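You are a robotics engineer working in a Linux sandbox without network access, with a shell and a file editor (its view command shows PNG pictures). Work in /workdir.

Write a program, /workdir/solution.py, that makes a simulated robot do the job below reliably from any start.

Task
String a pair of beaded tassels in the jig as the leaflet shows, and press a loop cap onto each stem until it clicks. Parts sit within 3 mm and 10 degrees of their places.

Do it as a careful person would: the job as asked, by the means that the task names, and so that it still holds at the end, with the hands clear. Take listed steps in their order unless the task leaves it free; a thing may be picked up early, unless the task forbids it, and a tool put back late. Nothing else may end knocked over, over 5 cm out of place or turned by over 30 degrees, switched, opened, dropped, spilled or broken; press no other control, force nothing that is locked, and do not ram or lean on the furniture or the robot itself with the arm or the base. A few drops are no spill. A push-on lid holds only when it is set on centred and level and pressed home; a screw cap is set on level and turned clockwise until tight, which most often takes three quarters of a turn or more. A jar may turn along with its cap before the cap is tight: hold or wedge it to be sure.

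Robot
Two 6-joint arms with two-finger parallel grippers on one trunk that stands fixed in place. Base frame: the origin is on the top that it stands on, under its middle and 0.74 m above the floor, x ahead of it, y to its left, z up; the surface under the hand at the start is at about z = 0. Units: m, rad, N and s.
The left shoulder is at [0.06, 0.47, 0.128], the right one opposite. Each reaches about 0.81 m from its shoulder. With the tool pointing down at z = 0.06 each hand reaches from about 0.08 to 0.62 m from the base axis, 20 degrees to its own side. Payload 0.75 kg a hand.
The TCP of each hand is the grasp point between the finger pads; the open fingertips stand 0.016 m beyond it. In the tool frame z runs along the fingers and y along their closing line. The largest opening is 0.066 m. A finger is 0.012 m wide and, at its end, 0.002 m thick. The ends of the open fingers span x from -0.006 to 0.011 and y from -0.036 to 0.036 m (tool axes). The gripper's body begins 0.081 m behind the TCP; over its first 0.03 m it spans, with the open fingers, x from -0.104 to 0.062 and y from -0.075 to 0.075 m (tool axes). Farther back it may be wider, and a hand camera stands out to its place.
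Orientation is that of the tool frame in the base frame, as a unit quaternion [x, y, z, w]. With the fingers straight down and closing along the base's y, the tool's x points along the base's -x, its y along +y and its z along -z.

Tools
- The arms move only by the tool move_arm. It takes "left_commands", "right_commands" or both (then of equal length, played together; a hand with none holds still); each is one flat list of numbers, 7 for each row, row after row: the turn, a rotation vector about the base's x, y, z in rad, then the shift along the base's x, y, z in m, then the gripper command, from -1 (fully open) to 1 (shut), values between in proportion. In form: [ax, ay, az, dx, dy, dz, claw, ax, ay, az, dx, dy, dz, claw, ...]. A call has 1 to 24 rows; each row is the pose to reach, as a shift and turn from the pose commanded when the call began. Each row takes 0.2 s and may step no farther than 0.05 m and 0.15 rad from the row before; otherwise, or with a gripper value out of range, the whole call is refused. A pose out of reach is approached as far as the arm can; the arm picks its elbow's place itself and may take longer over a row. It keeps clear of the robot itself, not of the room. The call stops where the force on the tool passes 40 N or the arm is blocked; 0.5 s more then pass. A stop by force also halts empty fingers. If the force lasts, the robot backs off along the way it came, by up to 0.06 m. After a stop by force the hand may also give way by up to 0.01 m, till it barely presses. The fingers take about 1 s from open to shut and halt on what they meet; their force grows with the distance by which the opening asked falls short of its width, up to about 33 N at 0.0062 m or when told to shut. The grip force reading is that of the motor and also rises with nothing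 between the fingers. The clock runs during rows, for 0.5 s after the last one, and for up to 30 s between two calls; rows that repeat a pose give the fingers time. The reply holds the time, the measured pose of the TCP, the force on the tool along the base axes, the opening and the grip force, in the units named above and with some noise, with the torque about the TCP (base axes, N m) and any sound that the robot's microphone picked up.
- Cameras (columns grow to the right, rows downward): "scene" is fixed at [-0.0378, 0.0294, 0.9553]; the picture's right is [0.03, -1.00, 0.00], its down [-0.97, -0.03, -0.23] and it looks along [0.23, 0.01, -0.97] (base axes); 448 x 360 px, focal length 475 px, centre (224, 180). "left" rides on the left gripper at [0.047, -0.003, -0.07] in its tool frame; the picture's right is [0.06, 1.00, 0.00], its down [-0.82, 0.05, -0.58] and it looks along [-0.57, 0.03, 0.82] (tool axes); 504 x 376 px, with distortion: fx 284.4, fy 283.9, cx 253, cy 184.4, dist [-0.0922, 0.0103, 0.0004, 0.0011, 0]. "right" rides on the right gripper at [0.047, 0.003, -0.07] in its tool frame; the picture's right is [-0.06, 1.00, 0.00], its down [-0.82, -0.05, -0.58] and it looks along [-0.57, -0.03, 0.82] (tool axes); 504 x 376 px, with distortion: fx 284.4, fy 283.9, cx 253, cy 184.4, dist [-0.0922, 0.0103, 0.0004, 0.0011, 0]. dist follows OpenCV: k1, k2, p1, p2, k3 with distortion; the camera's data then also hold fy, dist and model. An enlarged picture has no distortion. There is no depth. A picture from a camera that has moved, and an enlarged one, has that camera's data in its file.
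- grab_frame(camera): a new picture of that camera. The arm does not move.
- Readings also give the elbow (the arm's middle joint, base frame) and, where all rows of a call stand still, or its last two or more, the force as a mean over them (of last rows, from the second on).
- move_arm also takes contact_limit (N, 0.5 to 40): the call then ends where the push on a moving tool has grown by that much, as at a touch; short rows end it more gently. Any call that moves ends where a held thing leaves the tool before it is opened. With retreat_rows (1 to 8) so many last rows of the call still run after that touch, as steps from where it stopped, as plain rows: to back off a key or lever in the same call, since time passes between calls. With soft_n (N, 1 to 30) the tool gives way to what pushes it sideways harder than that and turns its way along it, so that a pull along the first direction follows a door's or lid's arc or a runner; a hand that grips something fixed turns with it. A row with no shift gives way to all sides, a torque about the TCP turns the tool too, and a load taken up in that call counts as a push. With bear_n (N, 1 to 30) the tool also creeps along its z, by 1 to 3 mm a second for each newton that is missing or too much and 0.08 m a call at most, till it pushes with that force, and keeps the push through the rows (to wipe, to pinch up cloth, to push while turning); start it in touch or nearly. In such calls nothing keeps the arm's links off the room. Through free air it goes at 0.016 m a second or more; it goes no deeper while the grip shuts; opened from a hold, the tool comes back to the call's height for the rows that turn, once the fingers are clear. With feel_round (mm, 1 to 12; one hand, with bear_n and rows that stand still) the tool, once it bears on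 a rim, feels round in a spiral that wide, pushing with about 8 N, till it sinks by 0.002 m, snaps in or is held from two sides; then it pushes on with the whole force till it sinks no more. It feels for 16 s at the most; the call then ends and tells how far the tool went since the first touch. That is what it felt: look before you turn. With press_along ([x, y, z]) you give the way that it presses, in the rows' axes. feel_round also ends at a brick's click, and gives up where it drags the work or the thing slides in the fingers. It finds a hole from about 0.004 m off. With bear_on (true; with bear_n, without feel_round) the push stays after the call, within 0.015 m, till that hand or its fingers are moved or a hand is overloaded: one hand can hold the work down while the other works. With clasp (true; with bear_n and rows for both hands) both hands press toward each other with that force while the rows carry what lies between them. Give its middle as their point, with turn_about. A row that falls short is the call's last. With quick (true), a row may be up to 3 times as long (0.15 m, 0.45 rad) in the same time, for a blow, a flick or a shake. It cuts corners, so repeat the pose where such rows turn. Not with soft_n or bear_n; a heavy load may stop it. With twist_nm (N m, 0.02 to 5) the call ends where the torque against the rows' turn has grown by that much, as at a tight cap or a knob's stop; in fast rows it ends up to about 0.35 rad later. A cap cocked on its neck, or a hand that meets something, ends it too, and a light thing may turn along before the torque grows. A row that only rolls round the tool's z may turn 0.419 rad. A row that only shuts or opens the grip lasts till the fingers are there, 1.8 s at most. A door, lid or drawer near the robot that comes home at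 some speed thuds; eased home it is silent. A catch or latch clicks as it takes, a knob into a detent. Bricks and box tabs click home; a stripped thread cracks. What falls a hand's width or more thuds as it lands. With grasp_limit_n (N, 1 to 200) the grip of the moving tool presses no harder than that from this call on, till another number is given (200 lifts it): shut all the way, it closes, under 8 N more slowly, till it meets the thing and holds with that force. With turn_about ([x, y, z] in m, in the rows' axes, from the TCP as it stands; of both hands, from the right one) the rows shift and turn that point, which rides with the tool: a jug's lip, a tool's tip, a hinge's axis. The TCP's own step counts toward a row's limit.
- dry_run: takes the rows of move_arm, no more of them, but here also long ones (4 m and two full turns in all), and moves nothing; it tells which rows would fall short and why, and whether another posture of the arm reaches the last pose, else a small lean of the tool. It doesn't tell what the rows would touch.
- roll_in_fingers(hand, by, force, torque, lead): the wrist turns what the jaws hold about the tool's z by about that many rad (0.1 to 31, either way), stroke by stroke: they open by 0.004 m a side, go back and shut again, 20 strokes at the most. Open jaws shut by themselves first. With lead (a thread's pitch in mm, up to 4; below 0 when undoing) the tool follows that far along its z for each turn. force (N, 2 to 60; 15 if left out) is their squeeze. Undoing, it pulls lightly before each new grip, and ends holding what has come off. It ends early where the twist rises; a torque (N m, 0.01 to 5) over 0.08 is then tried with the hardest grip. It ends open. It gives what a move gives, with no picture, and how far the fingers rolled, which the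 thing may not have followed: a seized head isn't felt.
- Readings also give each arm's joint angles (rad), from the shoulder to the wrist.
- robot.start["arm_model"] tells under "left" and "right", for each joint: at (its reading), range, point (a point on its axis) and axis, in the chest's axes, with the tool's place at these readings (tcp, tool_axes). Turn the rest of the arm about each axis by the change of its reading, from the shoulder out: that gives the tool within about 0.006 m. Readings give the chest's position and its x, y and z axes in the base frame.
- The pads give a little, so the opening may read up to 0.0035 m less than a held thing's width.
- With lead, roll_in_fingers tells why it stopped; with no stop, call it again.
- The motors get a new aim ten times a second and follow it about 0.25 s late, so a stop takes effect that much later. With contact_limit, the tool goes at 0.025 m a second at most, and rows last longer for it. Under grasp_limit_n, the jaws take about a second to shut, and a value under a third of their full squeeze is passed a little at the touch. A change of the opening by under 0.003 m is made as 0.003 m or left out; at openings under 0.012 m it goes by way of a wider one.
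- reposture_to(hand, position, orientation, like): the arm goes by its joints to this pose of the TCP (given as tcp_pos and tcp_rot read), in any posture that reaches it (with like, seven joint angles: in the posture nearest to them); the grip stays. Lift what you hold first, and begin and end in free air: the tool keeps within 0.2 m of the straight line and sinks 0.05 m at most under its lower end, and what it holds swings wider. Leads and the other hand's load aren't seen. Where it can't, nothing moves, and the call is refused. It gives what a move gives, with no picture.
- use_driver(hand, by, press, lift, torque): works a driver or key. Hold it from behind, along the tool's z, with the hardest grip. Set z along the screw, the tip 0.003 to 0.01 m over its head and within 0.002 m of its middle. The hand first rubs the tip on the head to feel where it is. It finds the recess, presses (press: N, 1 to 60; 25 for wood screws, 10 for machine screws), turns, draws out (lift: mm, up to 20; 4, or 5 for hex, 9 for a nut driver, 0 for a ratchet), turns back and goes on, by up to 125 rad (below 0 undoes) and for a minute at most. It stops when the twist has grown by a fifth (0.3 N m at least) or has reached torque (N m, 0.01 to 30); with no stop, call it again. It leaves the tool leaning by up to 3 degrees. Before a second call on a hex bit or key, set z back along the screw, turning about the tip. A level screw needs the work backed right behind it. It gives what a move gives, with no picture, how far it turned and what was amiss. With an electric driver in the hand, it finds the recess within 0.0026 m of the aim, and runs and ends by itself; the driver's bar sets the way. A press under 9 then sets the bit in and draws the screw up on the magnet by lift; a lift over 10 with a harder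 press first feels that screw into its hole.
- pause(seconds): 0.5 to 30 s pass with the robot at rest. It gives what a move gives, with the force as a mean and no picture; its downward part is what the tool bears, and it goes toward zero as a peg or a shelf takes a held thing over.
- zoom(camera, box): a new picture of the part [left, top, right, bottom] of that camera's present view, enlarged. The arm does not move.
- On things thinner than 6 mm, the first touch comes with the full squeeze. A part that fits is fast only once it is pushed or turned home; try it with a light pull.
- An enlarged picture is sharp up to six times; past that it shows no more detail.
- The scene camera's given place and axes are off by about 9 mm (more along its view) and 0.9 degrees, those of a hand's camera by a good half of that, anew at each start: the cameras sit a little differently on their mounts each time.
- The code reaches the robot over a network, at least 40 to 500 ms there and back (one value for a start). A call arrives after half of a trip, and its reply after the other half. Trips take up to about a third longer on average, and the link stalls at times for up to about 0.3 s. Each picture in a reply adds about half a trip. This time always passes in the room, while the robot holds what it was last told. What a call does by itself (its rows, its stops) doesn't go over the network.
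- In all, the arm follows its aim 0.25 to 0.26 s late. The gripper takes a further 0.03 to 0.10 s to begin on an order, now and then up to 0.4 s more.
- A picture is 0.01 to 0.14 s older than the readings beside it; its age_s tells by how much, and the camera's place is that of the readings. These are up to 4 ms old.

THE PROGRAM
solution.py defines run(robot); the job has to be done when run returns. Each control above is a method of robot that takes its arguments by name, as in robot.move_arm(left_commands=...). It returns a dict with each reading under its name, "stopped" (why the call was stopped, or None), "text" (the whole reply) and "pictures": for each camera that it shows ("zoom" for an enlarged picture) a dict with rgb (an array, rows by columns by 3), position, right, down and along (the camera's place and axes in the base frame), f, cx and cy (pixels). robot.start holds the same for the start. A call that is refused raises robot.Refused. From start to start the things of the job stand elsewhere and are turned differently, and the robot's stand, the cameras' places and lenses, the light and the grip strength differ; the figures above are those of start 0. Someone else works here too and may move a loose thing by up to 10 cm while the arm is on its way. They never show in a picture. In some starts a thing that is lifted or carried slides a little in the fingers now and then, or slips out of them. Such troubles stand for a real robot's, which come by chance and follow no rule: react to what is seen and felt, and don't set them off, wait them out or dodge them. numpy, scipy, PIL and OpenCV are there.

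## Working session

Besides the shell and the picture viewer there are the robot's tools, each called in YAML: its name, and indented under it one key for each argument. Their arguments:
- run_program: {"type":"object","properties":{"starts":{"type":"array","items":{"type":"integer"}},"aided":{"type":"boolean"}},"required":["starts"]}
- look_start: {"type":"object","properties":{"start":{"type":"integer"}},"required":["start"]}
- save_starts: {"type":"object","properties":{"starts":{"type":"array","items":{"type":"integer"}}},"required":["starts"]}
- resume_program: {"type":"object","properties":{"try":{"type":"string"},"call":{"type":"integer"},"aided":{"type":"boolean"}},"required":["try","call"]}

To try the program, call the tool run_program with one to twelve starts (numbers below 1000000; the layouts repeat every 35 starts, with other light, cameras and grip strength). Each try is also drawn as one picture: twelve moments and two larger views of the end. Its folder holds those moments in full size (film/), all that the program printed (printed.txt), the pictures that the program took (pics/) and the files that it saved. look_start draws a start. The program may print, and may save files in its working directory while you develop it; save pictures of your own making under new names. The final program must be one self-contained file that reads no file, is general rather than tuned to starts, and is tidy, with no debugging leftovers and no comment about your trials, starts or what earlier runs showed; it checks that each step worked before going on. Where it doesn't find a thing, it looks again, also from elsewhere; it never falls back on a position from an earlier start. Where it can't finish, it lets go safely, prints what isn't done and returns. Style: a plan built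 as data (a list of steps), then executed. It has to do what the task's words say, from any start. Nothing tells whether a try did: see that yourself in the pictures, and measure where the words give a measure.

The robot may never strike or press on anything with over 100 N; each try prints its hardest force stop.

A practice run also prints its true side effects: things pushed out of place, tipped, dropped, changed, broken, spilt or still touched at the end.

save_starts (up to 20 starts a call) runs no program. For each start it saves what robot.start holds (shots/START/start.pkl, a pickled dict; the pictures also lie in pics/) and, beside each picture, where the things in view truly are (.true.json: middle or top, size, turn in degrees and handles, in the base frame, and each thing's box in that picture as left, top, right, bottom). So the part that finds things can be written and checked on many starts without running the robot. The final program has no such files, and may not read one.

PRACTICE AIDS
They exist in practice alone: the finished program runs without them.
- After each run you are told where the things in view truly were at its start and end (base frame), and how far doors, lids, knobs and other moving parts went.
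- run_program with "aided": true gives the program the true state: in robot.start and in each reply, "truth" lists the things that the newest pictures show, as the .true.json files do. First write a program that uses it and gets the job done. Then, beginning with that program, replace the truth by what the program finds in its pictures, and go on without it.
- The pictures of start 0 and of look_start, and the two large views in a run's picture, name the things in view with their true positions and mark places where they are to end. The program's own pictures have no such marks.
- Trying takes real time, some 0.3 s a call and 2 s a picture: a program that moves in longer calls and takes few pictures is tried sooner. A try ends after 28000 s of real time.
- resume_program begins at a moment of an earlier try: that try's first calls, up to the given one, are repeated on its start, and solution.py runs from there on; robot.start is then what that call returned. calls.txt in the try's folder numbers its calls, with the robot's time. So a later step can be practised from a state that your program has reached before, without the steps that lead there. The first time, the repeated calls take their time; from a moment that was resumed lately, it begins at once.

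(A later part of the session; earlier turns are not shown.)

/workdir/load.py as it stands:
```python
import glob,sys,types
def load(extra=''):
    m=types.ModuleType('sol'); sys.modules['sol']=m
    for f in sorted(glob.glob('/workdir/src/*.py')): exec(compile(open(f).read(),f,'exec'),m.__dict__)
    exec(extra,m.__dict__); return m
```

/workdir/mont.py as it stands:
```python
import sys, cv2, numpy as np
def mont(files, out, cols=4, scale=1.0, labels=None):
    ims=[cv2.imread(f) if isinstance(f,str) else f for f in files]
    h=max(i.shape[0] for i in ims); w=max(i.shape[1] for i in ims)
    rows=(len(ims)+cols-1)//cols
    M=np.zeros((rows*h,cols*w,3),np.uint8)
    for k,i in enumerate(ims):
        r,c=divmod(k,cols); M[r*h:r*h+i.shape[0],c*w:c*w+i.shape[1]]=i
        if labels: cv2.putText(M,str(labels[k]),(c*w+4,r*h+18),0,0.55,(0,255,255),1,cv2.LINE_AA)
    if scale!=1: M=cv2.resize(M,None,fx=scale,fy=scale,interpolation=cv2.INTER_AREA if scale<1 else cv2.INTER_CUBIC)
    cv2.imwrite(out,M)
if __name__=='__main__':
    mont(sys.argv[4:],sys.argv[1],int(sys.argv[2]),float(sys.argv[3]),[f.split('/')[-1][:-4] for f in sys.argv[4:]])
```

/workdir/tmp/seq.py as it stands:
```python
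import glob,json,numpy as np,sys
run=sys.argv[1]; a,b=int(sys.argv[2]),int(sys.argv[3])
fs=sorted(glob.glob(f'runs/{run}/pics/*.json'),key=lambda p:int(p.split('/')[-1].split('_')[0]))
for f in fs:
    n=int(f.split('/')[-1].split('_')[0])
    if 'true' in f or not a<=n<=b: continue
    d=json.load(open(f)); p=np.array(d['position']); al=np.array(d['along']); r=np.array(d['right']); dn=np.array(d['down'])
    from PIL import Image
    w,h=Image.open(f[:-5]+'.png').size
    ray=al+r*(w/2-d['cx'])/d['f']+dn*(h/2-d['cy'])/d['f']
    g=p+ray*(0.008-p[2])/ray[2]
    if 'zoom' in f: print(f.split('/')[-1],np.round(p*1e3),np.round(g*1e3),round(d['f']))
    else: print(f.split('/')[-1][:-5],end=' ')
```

```bash
cd /workdir; python3 tmp/seq.py 053_start271 0 400 | head -60; ls runs/053_start271; cat src/a_base.py; cat src/c_things.py
```

```text
000_left 000_scene 000_right 003_left 004_right 007_left 008_right 011_left 012_right 014_left 015_right 018_left 019_right 021_left 022_right 024_left 025_right 028_left 029_right 031_left 032_right 034_left 035_right 038_left 039_right 041_left 042_right 049_left 057_zoom.json [300. 231. 284.] [292. 271.   8.] 791
060_zoom.json [139.  55. 253.] [205.  54.   8.] 1088
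064_zoom.json [243. -15. 267.] [179.  60.   8.] 1024
066_zoom.json [189.  26. 256.] [201.  65.   8.] 793
072_zoom.json [189.  24. 235.] [201.  62.   8.] 793
076_zoom.json [189.  25. 217.] [200.  58.   8.] 792
079_zoom.json [188.  25. 284.] [229. 101.   8.] 1156
083_right 094_right 099_left 100_right 103_left 104_right 106_left 107_right 109_left 110_right 113_left 114_right 116_left 117_right 119_left 120_right 122_left 123_right 126_left 127_right 129_left 130_right 132_left 133_right 135_left 136_right 142_right 146_right 150_right 154_right 157_right 161_right 166_left 168_left 173_left 174_right 176_left 177_right 179_left 180_right 182_left 183_right 186_left 187_right 189_left 190_right 192_left 193_right 195_left 196_right 198_left 199_right 201_left 202_right 204_left 205_right 207_left 208_right 216_left 220_right 225_left 229_right 234_right 238_left 239_right 241_left 242_right 245_left 246_right 248_left 249_right 251_left 252_right 254_left 255_right 257_left 258_right 260_left 261_right 263_left 264_right 266_left 267_right 269_left 270_right 272_left 273_right 281_left 283_left 286_right 294_right 299_right 303_right 324_zoom.json [261. 174. 127.] [273. 212.   8.] 848
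332_zoom.json [266. 172. 131.] [278. 234.   8.] 744
335_zoom.json [216.  -1. 276.] [168. 157.   8.] 701
338_zoom.json [155.  60. 277.] [294.  39.   8.] 683
340_zoom.json [184.  20. 275.] [248. 140.   8.] 738
346_zoom.json [186.  19. 260.] [247. 134.   8.] 743
350_zoom.json [186.  20. 224.] [237. 119.   8.] 743
353_zoom.json [184.  20. 281.] [199.  67.   8.] 1350
357_zoom.json [294. 203.  63.] [381. 238.   8.] 696
362_zoom.json [305. 188.  76.] [437. 273.   8.] 869
365_zoom.json [163.  73. 226.] [458.  -2.   8.] 470
369_zoom.json [142. 135. 227.] [ 415. -154.    8.] 748
371_zoom.json [133.  86. 224.] [607. -42.   8.] 870
374_zoom.json [133.  87. 211.] [586. -37.   8.] 865
377_zoom.json [134.  88. 174.] [516. -14.   8.] 870
384_zoom.json [181.  37. 224.] [222.  68.   8.] 916
389_zoom.json [230. 257. 128.] [190. 221.   8.] 904
395_zoom.json [236. 251. 125.] [175. 205.   8.] 1024
398_zoom.json [268.  34. 272.] [80. 87.  8.] 717
calls.txt
film
film.png
pics
printed.txt
solution.py
"""Strings a pair of beaded tassels in the jig and presses a loop cap onto each stem."""
import contextlib
import copy
import itertools
from collections import namedtuple

import cv2
import numpy as np
from scipy import ndimage
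from scipy.sparse.csgraph import dijkstra
from scipy.spatial.transform import Rotation

MM = 0.001
DEG = np.pi / 180
X, Y, UP = np.eye(3)
HANDS = ("left", "right")


class Trouble(Exception):
    """A step did not go as it should."""


class Halt(Trouble):
    """A move through free air did not get to its end."""


# What may cut a step short: a mishap in the room, or pictures in which there is nothing to reckon with.
MISHAPS = (Trouble, ArithmeticError, LookupError, ValueError, cv2.error)


# ---------------------------------------------------------------- geometry

def norm(v):
    return np.sqrt(np.sum(np.square(v), axis=-1))


def unit(v):
    return np.asarray(v) / np.maximum(norm(v), 1e-12)[..., None]


def turn(vector):
    """Rotation matrix of a rotation vector, or a stack of them."""
    vector = np.asarray(vector, float)
    return Rotation.from_rotvec(vector.reshape(-1, 3)).as_matrix().reshape(vector.shape + (3,))


def turn_of(matrix):
    """Rotation vector of a rotation matrix."""
    return Rotation.from_matrix(matrix).as_rotvec()


def about(axis, angle):
    """Rotation matrices about the base's x (0), y (1) or z (2)."""
    i, j = (axis + 1) % 3, (axis + 2) % 3
    matrix = np.zeros(np.shape(angle) + (3, 3))
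    matrix[..., axis, axis] = 1
    matrix[..., i, i] = matrix[..., j, j] = np.cos(angle)
    matrix[..., j, i] = np.sin(angle)
    matrix[..., i, j] = -matrix[..., j, i]
    return matrix


def swing(start, end):
    """The least rotation that takes one direction to another."""
    return turn(unit(np.cross(start, end) + 1e-9 * X) * angle_between(start, end)[..., None])


def angle_between(a, b):
    return np.arccos(np.clip(np.sum(unit(a) * unit(b), axis=-1), -1, 1))


def heading(angle):
    return np.stack([np.cos(angle), np.sin(angle), np.zeros_like(angle)], -1)


def tool_axes(yaw, pitch=0.0, roll=0.0):
    """Fingers down, camera on the side away from yaw; a positive pitch lifts the camera's side."""
    return about(2, yaw) @ about(1, pitch) @ about(0, roll) @ np.diag([-1.0, 1, -1])


def grid(*ranges):
    """Every combination of the values, one a row."""
    return np.stack(np.meshgrid(*ranges, indexing="ij"), -1).reshape(-1, len(ranges))


# ---------------------------------------------------------------- the things

def bore(z, depth=1.2):
    """The rims of the countersunk hole in a top face."""
    return [circle(3.1, z, 0, 0.15), circle(1.9, z - depth, -15, 0.6)]


def bead(profile, edges):
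    """A shape with two like ends, from its upper half."""
    return Shape([revolved(profile + [(r, -z) for r, z in profile])], edges + [upturned(e) for e in edges])


def wire(edges, thickness):
    """Both sides of a wire that runs along some edges."""
    return [edges + np.eye(11)[10] * side * thickness / 2 * MM for side in (-1, 1)]


def standing(ring, z):
    """A flat ring set up in the plane of x and z, without the part that is sunk in its holder."""
    ring = ring[:, [0, 2, 1, 3, 5, 4, 6, 8, 7, 9, 10]]
    return ring[ring[:, 2] > 0.8 * ring[:, 2].min()] + np.eye(11)[2] * z


def rod(length):
    """The end of a stem, with its origin at the tip, which counts more than its sides."""
    end = revolved(arc(1.2, 1.2, -90, 90, -1.2))
    return Shape([np.vstack([end, end - UP * length]), end, end], spacing=0.4 * MM)


def block(size, edges=()):
    """A box with its origin in the middle of its top."""
    corners = np.array([(1, 1, 0), (-1, 1, 0), (-1, -1, 0), (1, -1, 0)]) * size / 2
    rim = [[*(a + (b - a) * share), *unit(b - a), *UP, 0, 0]
           for a, b in zip(corners, np.roll(corners, 1, 0)) for share in np.linspace(0.05, 0.95, 25)]
    return Shape([np.vstack([corners, corners - UP * size[2]])], [np.array(rim), *edges], 8 * MM)


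BOARD_SIZE, PIN_PITCH, PIN_TOP = np.array([164, 164, 8]) * MM, 56 * MM, 15 * MM
JIG_SIZE, SOCKET_OFFSET = np.array([170, 70, 40]) * MM, 50 * MM
LEAFLET_SIZE = np.array([0.3, 0.42, 0.31])
TASSEL_LENGTH, SOCKET_DEPTH, CAP_DEPTH, LOOP_HEIGHT = 164 * MM, 26 * MM, 7.4 * MM, 11.4 * MM

BOARD = block(BOARD_SIZE)
JIG = block(JIG_SIZE, [circle(radius, 1.5, 0, 0, 24, x) for radius in (14.4, 17.2) for x in (-50, 50)])
SOCKET = Shape([], [circle(radius, 1.5, 0, 0, 48) for radius in (14.4, 17.2)])
TASSEL = Shape([revolved([(13, -31), (11.5, 10)]), revolved([(8.8, 17), (11.3, 24.4), (10, 31.2)]),
                revolved([(1.2, 43), (1.2, 132.2), (0.6, 133)])], [circle(10, 31.2, 20, 0)], 2 * MM)
TASSEL_OUTLINE = Shape([revolved([(13, -31), (12.4, 0), (11.55, 24.4), (10.25, 31.2)])])
BELL = Shape([revolved([(12.8, -7.3), (12.6, -3.8), (12.1, -0.9), (11.3, 1.6), (10.1, 3.8), (8.6, 5.7), (6, 7.8)])],
             [*bore(7.8, 1.5), upturned(circle(12.8, 5.7, 45, 0.72, 32)), upturned(circle(1.9, -6, 0, 0.7))])
BALL = bead(arc(13, 13, 0, 61.5), bore(11.4))
SPACER = bead([(9.6, 0), (8.9, 3.9), (3.1, 4.6)], bore(4.6) + [circle(8.9, 3.9, 50, -0.3, 32)])
DRUM = bead([(10.2, 6), (7, 11)], bore(11) + [circle(7, 11, 25, -0.1, 24), *wire(circle(10, 6, 80, 0.1, 24), 1)])
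PEARL = bead(arc(8.5, 8.5, 0, 55.5), bore(7) + [circle(4.8, 7, 15, 0.1)])
CAP = Shape([revolved([(6.1, -7), (6.4, -6.5), (6.4, 3.8), (4, 7)])],
            [circle(4, 7, 20, 0.1), upturned(circle(6.2, 7, 45, 0.72, 24)), upturned(circle(2.5, 7, 0, 0.2))])
LOOPED_CAP = Shape(CAP.bodies, [CAP.edges, *wire(standing(circle(4.1, count=24), LOOP_HEIGHT), 1.8)])

# width: across the jaws; hold: how far up its axis it is gripped; foot: how far its lower face lies under
# its origin; rise: how much it adds to the string; span: how far it reaches from its origin.
Kind = namedtuple("Kind", "name colour shape width hold foot rise span two_ended")
KINDS = {name: Kind(name, colour, shape, *np.multiply(sizes, MM), two_ended)
         for name, colour, shape, sizes, two_ended in [
             ("tassel", "pink", TASSEL, (2.4, 87, 31, 62.2, 133), False),
             ("bell cap", "brass", BELL, (25, -3, 8, 15.8, 15), False),
             ("silk ball", "pink", BALL, (26, 0, 11.3, 22.6, 13), True),
             ("stone spacer", "plain", SPACER, (18.5, 0, 4.5, 9, 10), True),
             ("drum bead", "green", DRUM, (20.5, 0, 11, 22, 13), True),
             ("pearl", "plain", PEARL, (17, 0, 7, 14, 9), True),
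             ("loop cap", "brass", CAP, (12.8, 0, 7, 0, 17), False),
             ("spare bead", "other", BALL, (26, 0, 11.5, 23, 13), True)]}


def shows_flat(view, ball):
    """Tells whether a view shows the rim of a silk ball's flat underside on the end that a pose has up."""
    spokes = heading(np.arange(192) * 2 * np.pi / 192)[:, None] * np.arange(4.9, 7.45, 0.1)[:, None] * MM
    pixels = view.pixels(ball.position + (spokes + UP * KINDS["silk ball"].foot) @ ball.axes.T)
    tones = np.log(sample(np.float32(view.rgb).mean(2), pixels) + 25).reshape(16, 12, -1).mean(1)
    tones = ndimage.uniform_filter1d(tones, 3)
    steps = tones[:, 12:-6] - tones[:, 6:-12] - (tones[:, 18:] - tones[:, :-18]) / 3
    facing = angle_between(ball.axes[:, 2], view.position - ball.position) < 35 * DEG
    return facing and np.median(np.abs(steps), 0).max() > 0.022


def tints(rgb):
    """Lightness, red over green and green over blue, as logarithms."""
    r, g, b = np.moveaxis(np.log(rgb + np.float32(4)), -1, 0)
    return np.stack([(r + g + b) / 3 - np.log(124), r - g, g - b], -1)


def colour_masks(tint):
    red, yellow = tint[..., 1], tint[..., 2]
    masks = {"pink": (red > 0.5) & (yellow < -0.1), "green": (red < -0.25) & (yellow > 0),
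             "brass": (np.abs(red - 0.2) < 0.25) & (yellow > 0.5)}
    masks["other"] = (np.hypot(red, yellow) > 0.55) & ~np.any(list(masks.values()), 0)
    return masks


def table_colour(colours, grey):
    """The median of those colours whose tint is nearest to a grey."""
    off = norm((tints(colours) - tints(grey))[:, 1:])
    return np.median(colours[off <= np.percentile(off, 40)], axis=0) + 1


def camera_grey(view):
    """How a camera sees grey, from the commonest tint in a wide view of the table and the leaflet."""
    colours = view.rgb[view.free(3 * MM) > 0][::37].astype(float)
    tint = tints(colours)[:, 1:]
    alike = np.sum(norm(tint[::10, None] - tint) < 0.05, 1)
    return table_colour(colours, colours[::10][alike.argmax()])


def pink_silhouette(view):
    """The same view showing only where it is pink, with fringes and narrow gaps closed."""
    tint, view = tints(view.rgb * (120 / view.grey)), copy.copy(view)
    pink = np.uint8(cv2.GaussianBlur(tint[..., 1] - tint[..., 2], (0, 0), 1) > 0.28)
    pink = cv2.morphologyEx(pink, cv2.MORPH_CLOSE, cv2.getStructuringElement(cv2.MORPH_ELLIPSE, (21, 21)))
    view.rgb = cv2.GaussianBlur(np.dstack([100 + 50 * pink] * 3), (0, 0), 1.5)
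    return view


def colour_at(view, centre, radius):
    """The name of the colour that prevails round a point."""
    spots = centre + radius * grid(*[np.linspace(-0.5, 0.5, 12)] * 2) @ view.axes.T[:2]
    masks = colour_masks(tints(sample(view.rgb, view.pixels(spots[None]))[0] * (120 / view.grey)))
    shown = view.shows(spots, 0)
    counts = {"plain": 0.3 * max(shown.sum(), 30), **{colour: mask[shown].sum() for colour, mask in masks.items()}}
    return max(counts, key=counts.get)
```

```bash
cd /workdir; head -c 9000 runs/053_start271/calls.txt | cut -c1-200 | sed -n 1,5p; wc -l runs/053_start271/calls.txt; cat tmp/off.py; cat tmp/t255b.py
```

```text
1 1.8 s move_arm
2 4.8 s move_arm
3 4.9 s grab_frame
4 5.1 s grab_frame
5 7.5 s move_arm
495 runs/053_start271/calls.txt
import sys,glob,json,pickle,time
sys.path.insert(0,'/workdir')
import load, numpy as np, cv2
S=load.load("def DEV(*a): pass")
def surveys(run,start):
    st=pickle.load(open(f'shots/{start}/start.pkl','rb'))
    kin={h:S.Kinematics(st,h) for h in S.HANDS}
    files=sorted(glob.glob(f'runs/{run}/pics/*.json'))
    seq=[]
    for f in files:
        n,cam=f.split('/')[-1][:-5].split('_')[:2]
        if f.endswith('true.json'): continue
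        seq.append((int(n),cam,f))
    groups=[[]]
    for n,cam,f in seq:
        if n==0: continue
        if cam=='zoom':
            if groups[-1]: groups.append([])
            continue
        groups[-1].append((n,cam,f))
    out=[]
    for g in groups:
        while len(g)>=24:
            vs=[]
            for n,cam,f in g[:24]:
                p=json.load(open(f)); p['rgb']=cv2.imread(f[:-5]+'.png')[...,::-1].copy()
                vs.append((p,kin[cam]))
            out.append(vs); g=g[24:]
    return st,kin,out
class A: pass
def setup(run,start):
    st,kin,sv=surveys(run,start)
    views=[S.View(p,k,0.0659) for p,k in sv[0]]
    models=[kin[h] for h in S.HANDS]
    feats,ag=S.calibrate(models,views); print('agree',ag)
    motion=S.level(models,views)
    arms=[]
    for h in S.HANDS:
        a=A(); a.kinematics=kin[h]; a.hand=h; a.side=1 if h=='left' else -1; a.snags=[]; a.clicks=[]; arms.append(a)
    room=S.Room(arms,views,feats@S.turn(motion[:3]).T+motion[3:])
    later=[[S.View(p,k,0.0659) for p,k in s] for s in sv[1:]]
    return room,views,later
def listing(room):
    for p in room.parts: print('  ',p.kind.name,np.round(p.pose.position*1e3),'sure %.2f'%p.surety,{k.name:round(f.score,2) for k,f in p.fits.items()})
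def cached(run,levelled=True):
    s=int(run.split('start')[1]); st,kin,sv=surveys(run,s)
    before,after,feats=pickle.load(open(f'tmp/cal/{run}.pkl','rb'))
    for h,e in zip(S.HANDS,after if levelled else before): kin[h].errors=e.copy()
    arms=[]
    for h in S.HANDS:
        a=A(); a.kinematics=kin[h]; a.hand=h; a.side=1 if h=='left' else -1; a.snags=[]; a.clicks=[]; arms.append(a)
    things=json.load(open(f'shots/{s}/pics/000_scene.true.json'))['things']
    return arms,[[S.View(p,k,0.0659) for p,k in v] for v in sv],feats,things
RUNS=[f[8:-4] for f in sorted(glob.glob('tmp/cal/*.pkl'))]
from off import *
run,start='051_start255',255
st,kins,sv=surveys(run,start)
greys={kins[h]:S.camera_grey(S.View(st['pictures'][h],kins[h],0.0659)) for h in S.HANDS}
views=[S.View(p,k,0.0659,greys[k]) for p,k in sv[0]]
S.calibrate([kins[h] for h in S.HANDS],views)
K=S.KINDS;MM=S.MM;h='right'; kin=kins[h]; grey=greys[kin]; print(kin.errors[12:].round(4))
held=S.holds(K['tassel'],np.array(3*S.DEG),S.PAD_SPOTS[0]); ims=[]
for n in ('090','098'):
    f=f'runs/{run}/pics/{n}_zoom.json'; p=json.load(open(f)); p['rgb']=cv2.imread(f[:-5]+'.png')[...,::-1].copy()
    v=S.View(p,kin,0.001,grey); a=A(); a.zoom=lambda *x:v; a.pose=lambda:S.Pose(v.tcp,v.tool)
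    log=[]; S.DEV=lambda *x:log.append(x)
    f=S.fit_held_tassel(a,K['tassel'],held); fo=log[-1][2]
    print(n,f is not None,fo.score,np.round(fo.position*1e3,1))
    ims+=[S.pink_silhouette(v).rgb,np.clip(v.rgb*(120/grey),0,255).astype(np.uint8)[...,::-1]]
import mont; mont.mont(ims,'tmp/m.png',4,0.7)
```

```bash
cd /workdir; P=runs/053_start271/pics; python3 mont.py tmp/m.png 4 0.85 $P/083_right.png $P/094_right.png $P/142_right.png $P/146_right.png $P/150_right.png $P/154_right.png $P/157_right.png $P/161_right.png $P/166_left.png $P/168_left.png $P/220_right.png $P/229_right.png; sed -n 80,98p runs/053_start271/calls.txt; python3 - <<'E'
import json
for t in json.load(open('shots/271/pics/000_scene.true.json'))['things']: print(t)
E
```

```text
80 145.2 s move_arm
81 147.6 s move_arm
82 151.0 s move_arm
83 151.1 s grab_frame
84 151.2 s grab_frame
85 153.7 s move_arm
86 153.8 s grab_frame
87 154.0 s grab_frame
88 156.7 s move_arm
89 156.8 s grab_frame
90 156.9 s grab_frame
91 159.6 s move_arm
92 159.7 s grab_frame
93 159.8 s grab_frame
94 161.9 s move_arm
95 162.0 s grab_frame
96 162.1 s grab_frame
97 164.0 s move_arm
98 164.1 s grab_frame
{'name': 'tassel jig', 'centre': [0.25, 0.014, 0.021], 'size': [0.17, 0.07, 0.042], 'yaw': -36.0, 'tilt': 0, 'foot_top_z': [0.0, 0.042], 'box': [180, 195, 218, 253]}
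{'name': 'pink tassel', 'centre': [0.309, 0.261, 0.09], 'size': [0.026, 0.026, 0.164], 'yaw': 90.0, 'tilt': 0, 'foot_top_z': [0.008, 0.172], 'box': [56, 178, 78, 260]}
{'name': 'brass bell cap', 'centre': [0.281, 0.203, 0.016], 'size': [0.025, 0.025, 0.016], 'yaw': 150.0, 'tilt': 0, 'foot_top_z': [0.008, 0.024], 'box': [100, 245, 114, 258]}
{'name': 'pink silk ball', 'centre': [0.378, 0.211, 0.012], 'size': [0.026, 0.026, 0.023], 'yaw': 65.0, 'tilt': 180, 'foot_top_z': [0.0, 0.023], 'box': [75, 228, 89, 241]}
{'name': 'stone spacer', 'centre': [0.199, 0.218, 0.013], 'size': [0.018, 0.018, 0.009], 'yaw': 14.0, 'tilt': 0, 'foot_top_z': [0.008, 0.017], 'box': [115, 270, 127, 280]}
{'name': 'green drum bead', 'centre': [0.211, 0.274, 0.019], 'size': [0.02, 0.02, 0.022], 'yaw': 108.0, 'tilt': 0, 'foot_top_z': [0.008, 0.03], 'box': [79, 274, 93, 290]}
{'name': 'stone spacer', 'centre': [0.262, 0.297, 0.005], 'size': [0.018, 0.018, 0.009], 'yaw': 180.0, 'tilt': 0, 'foot_top_z': [0.0, 0.009], 'box': [56, 276, 68, 286]}
{'name': 'pearl bead', 'centre': [0.162, 0.241, 0.007], 'size': [0.017, 0.017, 0.014], 'yaw': -171.0, 'tilt': 0, 'foot_top_z': [0.0, 0.014], 'box': [114, 289, 125, 299]}
{'name': 'pink tassel', 'centre': [0.309, -0.281, 0.09], 'size': [0.026, 0.026, 0.164], 'yaw': 90.0, 'tilt': 0, 'foot_top_z': [0.008, 0.172], 'box': [272, 120, 282, 181]}
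{'name': 'brass bell cap', 'centre': [0.265, -0.316, 0.013], 'size': [0.025, 0.025, 0.016], 'yaw': 23.0, 'tilt': 29, 'foot_top_z': [-0.002, 0.027], 'box': [293, 178, 303, 186]}
{'name': 'pink silk ball', 'centre': [0.22, -0.229, 0.02], 'size': [0.026, 0.026, 0.023], 'yaw': -1.0, 'tilt': 0, 'foot_top_z': [0.008, 0.031], 'box': [283, 189, 295, 200]}
{'name': 'stone spacer', 'centre': [0.197, -0.169, 0.013], 'size': [0.018, 0.018, 0.009], 'yaw': 90.0, 'tilt': 0, 'foot_top_z': [0.008, 0.017], 'box': [274, 205, 282, 211]}
{'name': 'green drum bead', 'centre': [0.309, -0.225, 0.019], 'size': [0.02, 0.02, 0.022], 'yaw': 90.0, 'tilt': 0, 'foot_top_z': [0.008, 0.03], 'box': [257, 178, 265, 188]}
{'name': 'stone spacer', 'centre': [0.309, -0.169, 0.013], 'size': [0.018, 0.018, 0.009], 'yaw': 90.0, 'tilt': 0, 'foot_top_z': [0.008, 0.017], 'box': [240, 189, 248, 195]}
{'name': 'brass loop cap', 'centre': [0.212, 0.119, 0.011], 'size': [0.013, 0.013, 0.024], 'yaw': -100.0, 'tilt': 63, 'foot_top_z': [-0.001, 0.023], 'box': [161, 249, 172, 256]}
{'name': 'brass loop cap', 'centre': [0.236, -0.266, 0.015], 'size': [0.013, 0.013, 0.024], 'yaw': 48.0, 'tilt': 90, 'foot_top_z': [0.008, 0.021], 'box': [290, 187, 300, 192]}
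```

View /workdir/tmp/m.png

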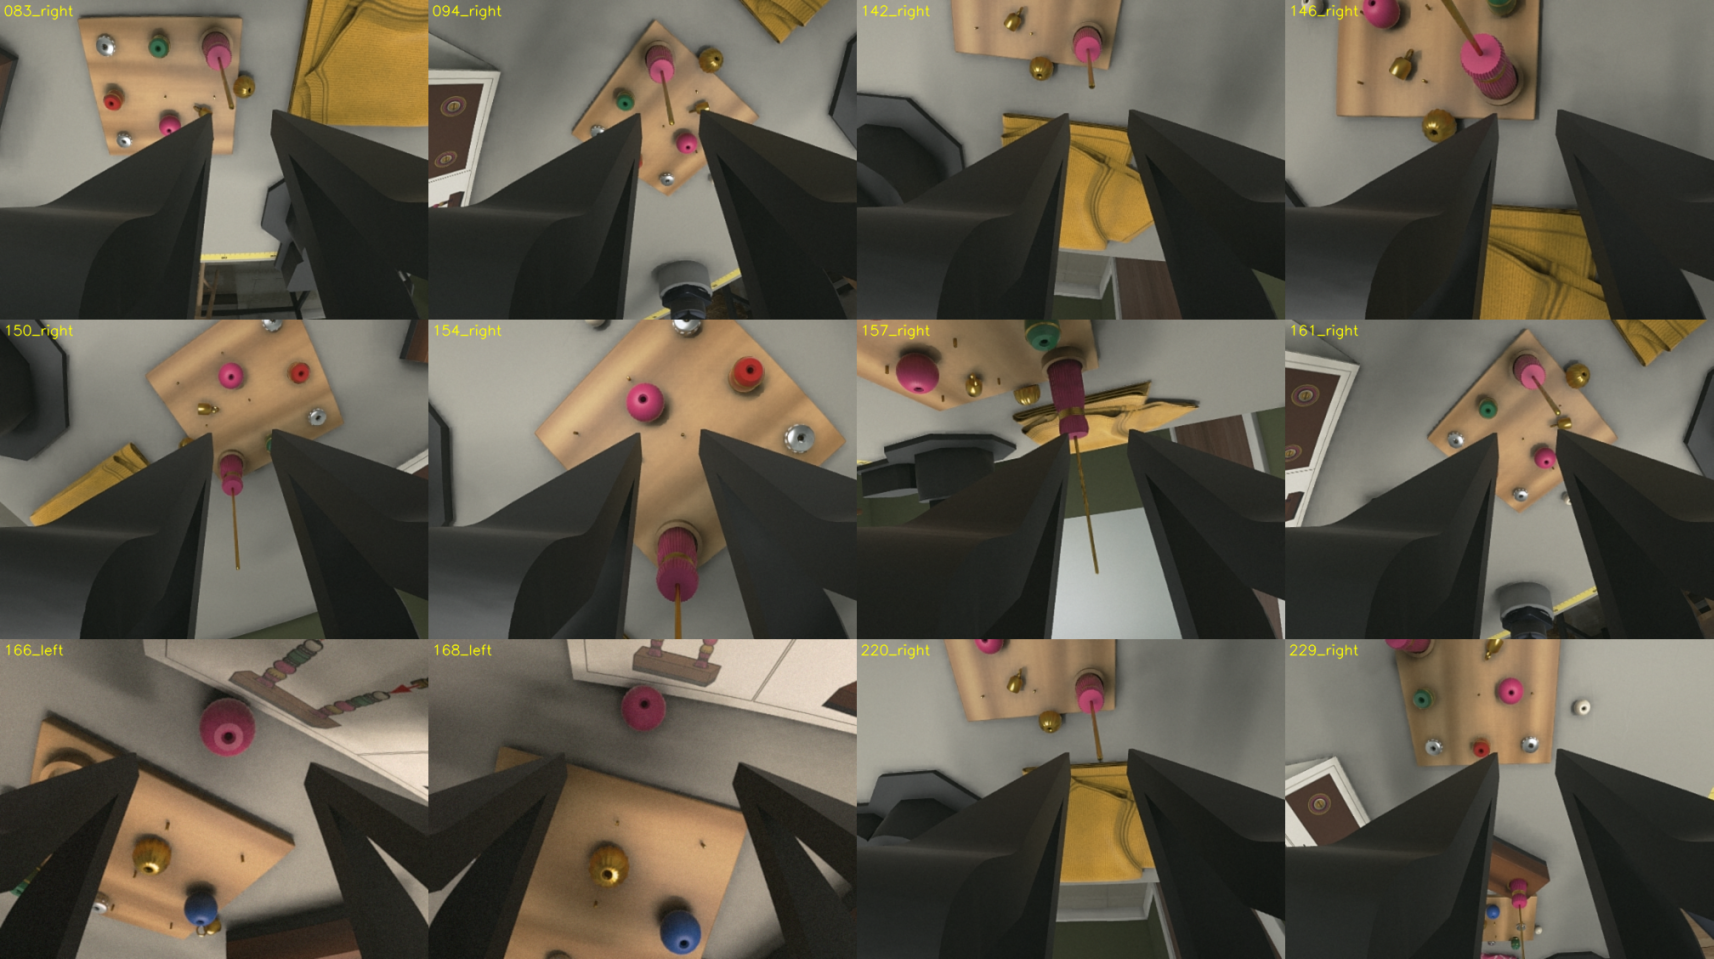

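```bash
cd /workdir; cat src/f_grasp.py; cat src/c_u_scene.py; sed -n 40,83p runs/053_start271/calls.txt | awk '{printf "%s:%s:%s  ", $1,$2,$4}'
```

```text
# ---------------------------------------------------------------- choosing grasps

YAWS = np.arange(-180, 180, 15) * DEG
# The tool's pitch against a part's axis.
PITCHES = np.arange(-180, 180, 5) * DEG
# The tool's pitches at which its body stays off the table.
LEANS = np.array([-54, 40]) * DEG
# Where a part may lie between the pads (tool x, y, z), with a cost for being near their ends.
PAD_SPOTS = np.array([(4, 0, 8), (4, 0, 10.5), (4, 0, 12.5), (2, 0, 13), (6, 0, 12.5), (4, 0, 14.2)]) * MM
PAD_COSTS = np.array([0, 0.3, 1, 2, 2, 5])
# Ever less careful ways to go round a part: the gap beside it, the least clearance and a cost.
ALLOWANCES = [(5.5 * MM, 0.5 * MM, 0), (3 * MM, 0.5 * MM, 2), (2.5 * MM, -MM, 8), (2 * MM, -3.5 * MM, 22)]
APPROACH, TASSEL_APPROACH = 32 * MM, 72 * MM
Grasp = namedtuple("Grasp", "tool way jaws held cost")


def within(outer, inner):
    """A pose that is given in another's axes, in the axes of the base."""
    return Pose(outer.position + (outer.axes @ inner.position[..., None])[..., 0], outer.axes @ inner.axes)


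def inverse(pose):
    axes = np.swapaxes(pose.axes, -1, -2)
    return Pose(-(axes @ pose.position[..., None])[..., 0], axes)


def shifted(pose, shift):
    return Pose(pose.position + shift, pose.axes)


def rolled(pose, pivot, twist):
    return Pose(pivot + (pose.position - pivot) @ turn(twist).T, turn(twist) @ pose.axes)


def pick_row(poses, index):
    return Pose(poses.position[index], poses.axes[index])


def cheapest(poses, costs, lack):
    if not np.isfinite(costs).any():
        raise Trouble(f"there is {lack}")
    return pick_row(poses, costs.argmin())


def holds(kind, pitch, spot=PAD_SPOTS[2]):
    """A part's pose in the tool's axes when gripped at a pitch and at a spot of the pads."""
    axes = np.swapaxes(tool_axes(0 * pitch, pitch), -1, -2)
    return Pose(spot - axes[..., 2] * kind.hold, axes)


def load_spheres(kind, held):
    if kind.shape is TASSEL:
        along, radii = np.array([[-19, 0, 23, 54], [16, 14, 14, 8]]) * MM
    else:
        along, radii = np.zeros(1), np.array([kind.shape.extent])
    return np.c_[held.position + along[:, None] * held.axes[:, 2], radii]


def is_hidden(kind, held):
    """A tassel that hangs far off the tool's axis is behind the fingers or out of the picture."""
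    return (angle_between(held.axes[..., 2], -UP) > 18 * DEG) & (kind.shape is TASSEL)


def overhang(kind, held):
    """How far the fingertips reach below a held part's lower face."""
    tips = FINGER[:2] - held.position[..., None, :]
    return -(tips @ held.axes[..., 2:])[..., 0].min(-1) - kind.foot


def pose_costs(obstacles, stations, opening, least):
    """For tool poses that go through some stations: a cost that grows with strain and narrow gaps."""
    postures = [obstacles.kinematics.posture(*station) for station in stations]
    costs = np.max([obstacles.strain(q) for q in postures], 0)
    costs[(np.abs(np.diff(postures, axis=0)) > 1).any((0, 2))] = np.inf
    gaps = np.full(len(costs), np.inf)
    for q in postures:
        alive = np.isfinite(costs) & (gaps > least)
        gaps[alive] = np.minimum(gaps[alive], obstacles.clearance(q[alive], hand_spheres(opening)))
    return np.where(gaps > least, costs + (2.5 * MM / (np.abs(gaps - least) + 1.2 * MM)) ** 2, np.inf)


def deliveries(obstacles, kind, held, places, yaws=YAWS):
    """For each hold and each yaw: the cost of leading the part upright through some places."""
    hold, yaw = grid(np.arange(len(held.position)), np.arange(len(yaws))).T
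    stations = [within(Pose(place, about(2, yaws[yaw])), inverse(pick_row(held, hold))) for place in places]
    return pose_costs(obstacles, stations, kind.width + 6 * MM, 0).reshape(-1, len(yaws))


def upright_frames(part):
    """Axes of a part with each end that may be the upper one along z, and y level."""
    ups = part.pose.axes[:, 2] * np.array([[1], [-1]])[:1 + part.kind.two_ended]
    ups = ups[ups @ part.underside < 0.5]
    return about(2, np.arctan2(ups[:, 1], ups[:, 0])) @ about(1, np.arccos(np.clip(ups[:, 2], -1, 1)))


def best_grasp(obstacles, part, pitch_costs, near=None):
    """The cheapest grasp of a part, given what each pitch costs later on; None if there is none."""
    kind, frames = part.kind, upright_frames(part)
    end, yaw, pitch, spot = grid(*map(np.arange, map(len, (frames, YAWS, PITCHES, PAD_SPOTS)))).T
    held = holds(kind, PITCHES[pitch], PAD_SPOTS[spot])
    tool = within(Pose(part.pose.position, frames[end] @ about(2, YAWS[yaw])), inverse(held))
    costs = pitch_costs[pitch] + PAD_COSTS[spot] + (angle_between(tool.axes[:, :, 2], -UP) / 0.6) ** 2
    costs += (tool.axes[:, 2, 1] / 0.2) ** 2 + (tool.axes[:, :, 1] @ part.prising() / (4 * DEG)) ** 2
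    if near is not None:
        costs += np.minimum(np.sum(np.square(tool.axes - near), (1, 2)) / 0.2, 2.5)
    usable = np.isfinite(costs) & (tool.axes[:, 2, 2] < -0.6) & (np.abs(tool.axes[:, 2, 1]) < 0.55)
    if kind.shape is CAP:
        usable &= overhang(kind, held) < 0.5 * MM
    rows = np.flatnonzero(usable)
    tool, held, costs = pick_row(tool, rows), pick_row(held, rows), costs[rows]
    way = unit(UP - tool.axes[:, :, 1] * tool.axes[:, 2:, 1]) * (TASSEL_APPROACH if kind.shape is TASSEL else APPROACH)
    stations, options = [shifted(tool, way * share) for share in (0, 0.35, 1)], []
    if part.prising().any():
        stations.append(shifted(rolled(tool, part.pose.position, part.prising()), UP * 7 * MM))
    for gap, least, penalty in ALLOWANCES:
        jaws = max(kind.width, 10 * MM) + 2 * gap
        total = costs + penalty + pose_costs(obstacles, stations, jaws, least)
        if np.isfinite(total).any():
            i = total.argmin()
            options.append(Grasp(pick_row(tool, i), way[i], jaws, pick_row(held, i), total[i]))
            if total[i] < costs.min() + 3 + 3 * penalty:
                break
    return min(options, key=lambda grasp: grasp.cost, default=None)


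def pitch_costs(obstacles, kind, places):
    """What each pitch costs when the part is led through some places."""
    costs = deliveries(obstacles, kind, holds(kind, PITCHES), [places[0] + UP * 12 * MM, places[1]]).min(1)
    best, leeway = (3 * DEG, 10 * DEG) if kind.shape is TASSEL else (8 * DEG, 40 * DEG)
    costs[np.abs(PITCHES) > 112 * DEG] = np.inf
    return costs + ((PITCHES - best) / leeway) ** 2 + 20 * is_hidden(kind, holds(kind, PITCHES))


def viewpoint(arm, obstacles, point, shunned=None):
    """A clear pose from which the camera looks down on a point, not too near a shunned place."""
    yaw, pitch, back = grid(YAWS, np.arange(-30, 61, 15) * DEG, [45 * MM, 75 * MM, 120 * MM]).T
    axes = tool_axes(yaw, pitch)
    tools = Pose(point - axes[:, :, 2] * back[:, None] - axes[:, :, 0] * 10 * MM, axes)
    cameras = within(tools, Pose(*arm.kinematics.camera_in_tool())).position
    costs = pose_costs(obstacles, [tools], arm.jaws, 5 * MM) + back / 0.05
    costs += ((angle_between(cameras - point, UP) - 24 * DEG) / (12 * DEG)) ** 2
    costs += 0.3 * np.sum(np.square(arm.kinematics.posture(*tools) - arm.q), 1)
    if shunned is not None:
        costs += 20 * (angle_between(cameras - point, shunned - point) < 25 * DEG)
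    return cheapest(tools, costs, "no place to look from")


def lookout(arm, obstacles, hover, target, size, shunned):
    """A pose near the hover from which the camera sees a target past the load, not along some shunned sights."""
    kind, held = arm.load
    offsets = grid(np.arange(-70, 71, 10), np.arange(-70, 71, 10), [-25, -10, 5, 20]) * MM
    postures = arm.kinematics.posture(hover.position + offsets, np.broadcast_to(hover.axes, (len(offsets), 3, 3)))
    view = arm.sight(arm.kinematics.posture(*hover))
    sights, load = target - offsets - view.position, within(hover, held).position - view.position
    spots = (target - offsets)[:, None] + size * np.array([0 * X, X, -X, Y, -Y])
    costs = ~view.shows(spots).reshape(-1, 5) @ [200.0, 25, 25, 25, 25]
    beside = (angle_between(sights, load) - (kind.shape.radius + 3 * MM) / norm(load)) * norm(sights)
    costs += 80 * np.clip(1 - beside / size, 0, 1.5) ** 2
    costs += obstacles.strain(postures) + (norm(offsets) / 0.04) ** 2 + 8 * (offsets[:, 2] < 0)
    costs += np.minimum(((angle_between(sights, -UP) - 24 * DEG) / (10 * DEG)) ** 2, 10)
    costs += (np.maximum(angle_between(sights, view.axes[:, 2]) - 28 * DEG, 0) / (4 * DEG)) ** 2
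    gaps = obstacles.clearance(postures, arm.spheres())
    costs += 500 * (gaps < np.where(offsets[:, 2] < 0, 10 * MM, 3 * MM))
    costs += 200 * np.clip(1 - gaps / (16 * MM), 0, 1) ** 2
    for sight in shunned:
        costs += 30 * np.exp(-angle_between(sights, sight) / (15 * DEG))
    return shifted(hover, offsets[costs.argmin()])


def resting_place(arm, obstacles, near):
    """A pose that sets the load on a free spot of the table near a point, as upright as the hand allows."""
    kind, held = arm.load
    spots = grid(np.arange(0.1, 0.43, 0.02), np.arange(-0.36, 0.37, 0.02), [0.07])
    crowding = (0.07 - obstacles.distance(spots)) / (3 * MM) + norm(spots - near) / 0.05
    rows = np.argsort(crowding)[:12]
    spot, yaw, pitch = grid(rows, YAWS, np.linspace(*LEANS, 19)).T
    spot, axes = spot.astype(int), tool_axes(yaw, pitch)
    points = np.vstack([held.position + kind.shape.points @ held.axes.T, FINGER[:2]]) - held.position
    places = spots[spot] * [1, 1, 0] + np.outer(2.5 * MM - (axes[:, 2] @ points.T).min(1), UP)
    tools = Pose(places - axes @ held.position, axes)
    tilt = angle_between(axes @ held.axes[:, 2], UP)
    costs = crowding[spot] + pose_costs(obstacles, [tools, shifted(tools, UP * APPROACH)], kind.width + 10 * MM, 0)
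    costs += (np.minimum(tilt, np.pi - tilt if kind.two_ended and kind.shape is not BALL else np.pi) / (15 * DEG)) ** 2
    return cheapest(tools, costs + 0.1 * np.sum(np.square(arm.kinematics.posture(*tools) - arm.q), 1), "no free spot")


# ---------------------------------------------------------------- the table from above

class Overview:
    """What several views agree on at one height, as a picture from above with the table made grey."""

    def __init__(self, views, z, pitch):
        self.z, self.pitch, self.corner = z, pitch, np.array([-0.08, -0.56])
        self.size = int(0.66 / pitch), int(1.12 / pitch)
        self.ground = self.points(np.indices(self.size).transpose(1, 2, 0))
        self.layers = np.full((len(views), *self.size, 3), 255, np.uint8)
        for layer, view in zip(self.layers, views):
            pixels = view.pixels(self.ground)
            shown = (sample(view.free(3 * MM), pixels) > 0) & (norm(self.ground - view.position) < 0.48)
            colours = sample(view.rgb, pixels)[shown].astype(np.float32)
            if len(colours) > 100:
                layer[shown] = np.minimum(colours * 120 / table_colour(colours[::7], view.grey), 254)
        self.tint = tints(median_shown(self.layers, 120))

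    def points(self, cells):
        flat = self.corner + np.asarray(cells) * self.pitch
        return np.concatenate([flat, np.full_like(flat[..., :1], self.z)], -1)

    def at(self, image, points):
        cells = np.round((points[..., :2] - self.corner) / self.pitch).astype(int)
        return image[tuple(np.moveaxis(np.clip(cells, 0, np.subtract(self.size, 1)), -1, 0))]

    def disc(self, radius):
        return cv2.getStructuringElement(cv2.MORPH_ELLIPSE, (2 * round(radius / self.pitch) + 1,) * 2)

    def peaks(self, image, least, apart):
        """Cells of the highest points, best first."""
        top, cells = (image >= cv2.dilate(image, self.disc(apart))) & (image > least), []
        for cell in np.argwhere(top)[np.argsort(-image[top])]:
            if all(norm(cell - other) * self.pitch > apart for other in cells):
                cells.append(cell)
        return cells

    def wooden_blocks(self, size, dark):
        """Rough poses of light or dark wooden rectangles, best first."""
        red, yellow = self.tint[..., 1], self.tint[..., 2]
        wood = ((red > 0.1) & (red < 0.5) & (yellow > 0.05) & (yellow < 0.5)).astype(np.float32)
        wood *= np.where((red > yellow) == dark, 1, 0.4).astype(np.float32)
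        half = int(0.75 * size[0] / self.pitch)
        around = np.pad(np.indices((2 * half + 1,) * 2).transpose(1, 2, 0) - half, [(0, 0), (0, 0), (0, 1)])
        angles, scores = np.arange(0, 180, 4) * DEG, []
        for angle in angles:
            beyond = (np.abs(around @ about(2, angle) * self.pitch) - size / 2)[..., :2].max(2)
            inside, border = (beyond < 0) & (beyond > -15 * MM), (beyond >= 0) & (beyond < 12 * MM)
            scores.append(cv2.filter2D(wood, -1, np.float32(inside / inside.sum() - 0.7 * border / border.sum())))
        best, poses = np.argmax(scores, 0), []
        for cell in self.peaks(np.max(scores, 0), 0.2, 0.05):
            axes = about(2, angles[best[tuple(cell)]])
            near = box_distance(Box(self.points(cell), axes, size / 2), self.ground) < 30 * MM
            middle = np.average(self.ground[near], axis=0, weights=wood[near] ** 3)
            poses.append(Pose(np.r_[middle[:2], size[2]], axes))
        return poses

    def glints(self):
        """How much, in most views, the grey round a cell changes in every direction, as on a small plain thing."""
        layers = []
        for rgb in self.layers:
            tint = cv2.GaussianBlur(tints(rgb), (0, 0), 0.8 * MM / self.pitch)
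            shown = cv2.erode(np.float32(rgb[..., 0] < 255), self.disc(4 * MM))
            grey = cv2.erode(np.float32(norm(tint[..., 1:]) < 0.2), self.disc(1.5 * MM)) * shown
            dx, dy = (np.tanh(8 * slope * MM / self.pitch) * grey for slope in np.gradient(tint[..., 0]))
            xx, yy, xy = (cv2.GaussianBlur(term, (0, 0), 5 * MM / self.pitch) for term in (dx * dx, dy * dy, dx * dy))
            least = np.sqrt(np.maximum((xx + yy) / 2 - np.hypot((xx - yy) / 2, xy), 0))
            layers.append(np.where(cv2.erode(shown, self.disc(4 * MM)) > 0, np.minimum(least * 500, 254), 255))
        return cv2.GaussianBlur(median_shown(np.uint8(layers)[..., None], 0)[..., 0] / np.float32(100), (0, 0), 1)


def median_shown(layers, otherwise):
    """The median of some pictures, in which 255 stands for not shown."""
    count = (layers[..., :1] < 255).sum(0)
    middle = np.take_along_axis(np.sort(layers, axis=0), count[None] // 2 % len(layers), 0)[0]
    return np.where(count > 0, middle, otherwise).astype(np.uint8)


def best_views(views, points, count):
    """The views that show the most of some points, the nearest first."""
    shares = [view.shows(points).mean() for view in views]
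    ranked = sorted(zip(shares, views), key=lambda pair: norm(points.mean(0) - pair[1].position) - pair[0])
    return [view for share, view in ranked[:count] if share > 0.4]


def fit_block(shape, rough, views):
    near = best_views(views, rough.position + shape.edges[::5, :3] @ rough.axes.T, 6)
    if not near:
        return Fit(*rough, 0, 0)
    patches = [patch(view, rough.position, 1.3 * shape.extent) for view in near]
    guesses = search(shape, patches, about(2, np.arange(-6, 7, 2) * DEG) @ rough.axes, [0.027, 0.027, 0.012], 2)
    return best_fit(shape, guesses, patches, widths=(3, 2, 2, 1.5, 1, 1, 0.7, 0.5), leeway=(5 * MM, 3 * DEG))


def find_jig(views):
    rough = Overview(views, JIG_SIZE[2], 3 * MM).wooden_blocks(JIG_SIZE, True)[:4]
    fits = [found for found in (fit_block(JIG, pose, views) for pose in rough) if found.score > 0.3]
    if not fits:
        raise Trouble("the jig is not to be seen")
    return max(fits, key=lambda found: found.score)


def find_boards(views):
    rough = Overview(views, BOARD_SIZE[2], 3 * MM).wooden_blocks(BOARD_SIZE, False)[:2]
    return [board for board in (fit_block(BOARD, pose, views) for pose in rough) if board.score > 0.25]


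def level(arms, views):
    """Turns and shifts each arm's frame till the table is at z = 0 and both agree on the jig."""
    boards = Overview(views, BOARD_SIZE[2], 3 * MM).wooden_blocks(BOARD_SIZE, False)[:2]
    jig, motions = find_jig(views), []
    for arm in arms:
        own = [view for view in views if view.kinematics is arm]
        board = min(boards, key=lambda pose: norm(pose.position - arm.shoulder), default=None)
        rows, values = [np.diag(np.repeat([1 / 0.02, 1 / 0.01], 3))], [np.zeros(6)]
        for shape, rough, top, weights in ((BOARD, board, BOARD_SIZE[2], UP), (JIG, jig, JIG_SIZE[2], np.ones(3))):
            found = rough and fit_block(shape, Pose(*rough[:2]), own)
            for corner in shape.bodies[0][:4] if found and found.score > 0.3 else ():
                seen, wanted = found.position + found.axes @ corner, rough.position + rough.axes @ corner
                rows.append(np.c_[np.cross(np.eye(3), seen).T, np.eye(3)] * weights[:, None] / MM)
                values.append((np.r_[wanted[:2], top] - seen) * weights / MM)
        motion = np.linalg.lstsq(np.vstack(rows), np.concatenate(values), rcond=None)[0]
        arm.carry(turn(motion[:3]), motion[3:])
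        motions.append(motion)
    for view in views:
        view.place()
    return np.mean(motions, 0)


Box = namedtuple("Box", "position axes half")


def box_distance(box, points):
    beyond = np.abs((points - box.position) @ box.axes) - box.half
    return norm(np.maximum(beyond, 0)) + np.minimum(beyond.max(-1), 0)


def solid(pose, size):
    return Box(pose.position - UP * size[2], pose.axes, size * [0.5, 0.5, 1])


def find_leaflet(features, overview):
    """The space of the leaflet and its stand: its plane from its features, its ends from its white foot."""
    points = features[features[:, 2] > 0.035]
    if len(points) < 12:
        raise Trouble("the leaflet is not to be seen")
    trios = points[np.random.default_rng(0).integers(len(points), size=(3000, 3))]
    normals = unit(np.cross(trios[:, 1] - trios[:, 0], trios[:, 2] - trios[:, 0]))
    on = np.abs(np.einsum("nki,ni->nk", points - trios[:, :1], normals)) < 4 * MM
    points = points[on[np.argmax(on.sum(1) * (np.abs(np.abs(normals[:, 2]) - 0.5) < 0.2))]]
    normal = np.linalg.svd(points - points.mean(0))[2][2]
    normal *= np.sign(normal[2])
    along = unit(np.cross(UP, normal))
    axes = np.c_[normal, along, np.cross(normal, along)]
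    foot = points.mean(0) - axes[:, 2] * points[:, 2].mean() / axes[2, 2]
    foot = foot + np.arange(-0.5, 0.5, 2 * MM)[:, None] * along
    light = overview.at(overview.tint[..., 0], foot[:, None] + np.arange(-16, 22, 2)[:, None] * MM * normal)
    white = np.clip(light[:, :10].max(1) - np.median(light[:, 12:], 1), 0, 0.3)
    middle = foot[ndimage.uniform_filter1d(white, round(LEAFLET_SIZE[1] / (2 * MM))).argmax()]
    return Box(middle + axes @ (LEAFLET_SIZE * [-0.5, 0, 0.5]), axes, LEAFLET_SIZE / 2 + [10 * MM, 8 * MM, 0])


def find_clutter(overview, blocks):
    """Distance from each cell to large things that are neither table nor one of the blocks."""
    odd = (norm(overview.tint[..., 1:]) > 0.3) | (overview.tint[..., 0] < -0.6)
    for box in blocks:
        odd &= box_distance(box, overview.ground * [1, 1, 0]) > 12 * MM
    odd = cv2.morphologyEx(odd.astype(np.uint8), cv2.MORPH_CLOSE, overview.disc(3 * MM))
    odd = cv2.morphologyEx(odd, cv2.MORPH_OPEN, overview.disc(19 * MM))
    return cv2.distanceTransform(1 - odd, cv2.DIST_L2, 5) * overview.pitch
40:40.3:move_arm  41:74.0:move_arm  42:74.0:grab_frame  43:79.1:move_arm  44:80.1:move_arm  45:82.7:move_arm  46:83.9:move_arm  47:85.7:move_arm  48:85.8:zoom  49:88.4:move_arm  50:89.8:move_arm  51:89.9:zoom  52:91.6:move_arm  53:93.2:move_arm  54:93.3:zoom  55:95.5:move_arm  56:95.5:zoom  57:97.2:move_arm  58:98.3:move_arm  59:99.3:move_arm  60:100.9:move_arm  61:101.0:zoom  62:103.1:move_arm  63:104.3:move_arm  64:104.4:zoom  65:105.9:move_arm  66:107.5:move_arm  67:107.6:zoom  68:112.8:move_arm  69:117.7:move_arm  70:117.8:grab_frame  71:123.2:move_arm  72:126.0:move_arm  73:127.3:move_arm  74:128.5:move_arm  75:134.1:move_arm  76:135.3:move_arm  77:137.2:move_arm  78:140.4:move_arm  79:140.5:grab_frame  80:145.2:move_arm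  81:147.6:move_arm  82:151.0:move_arm  83:151.1:grab_frame  
```

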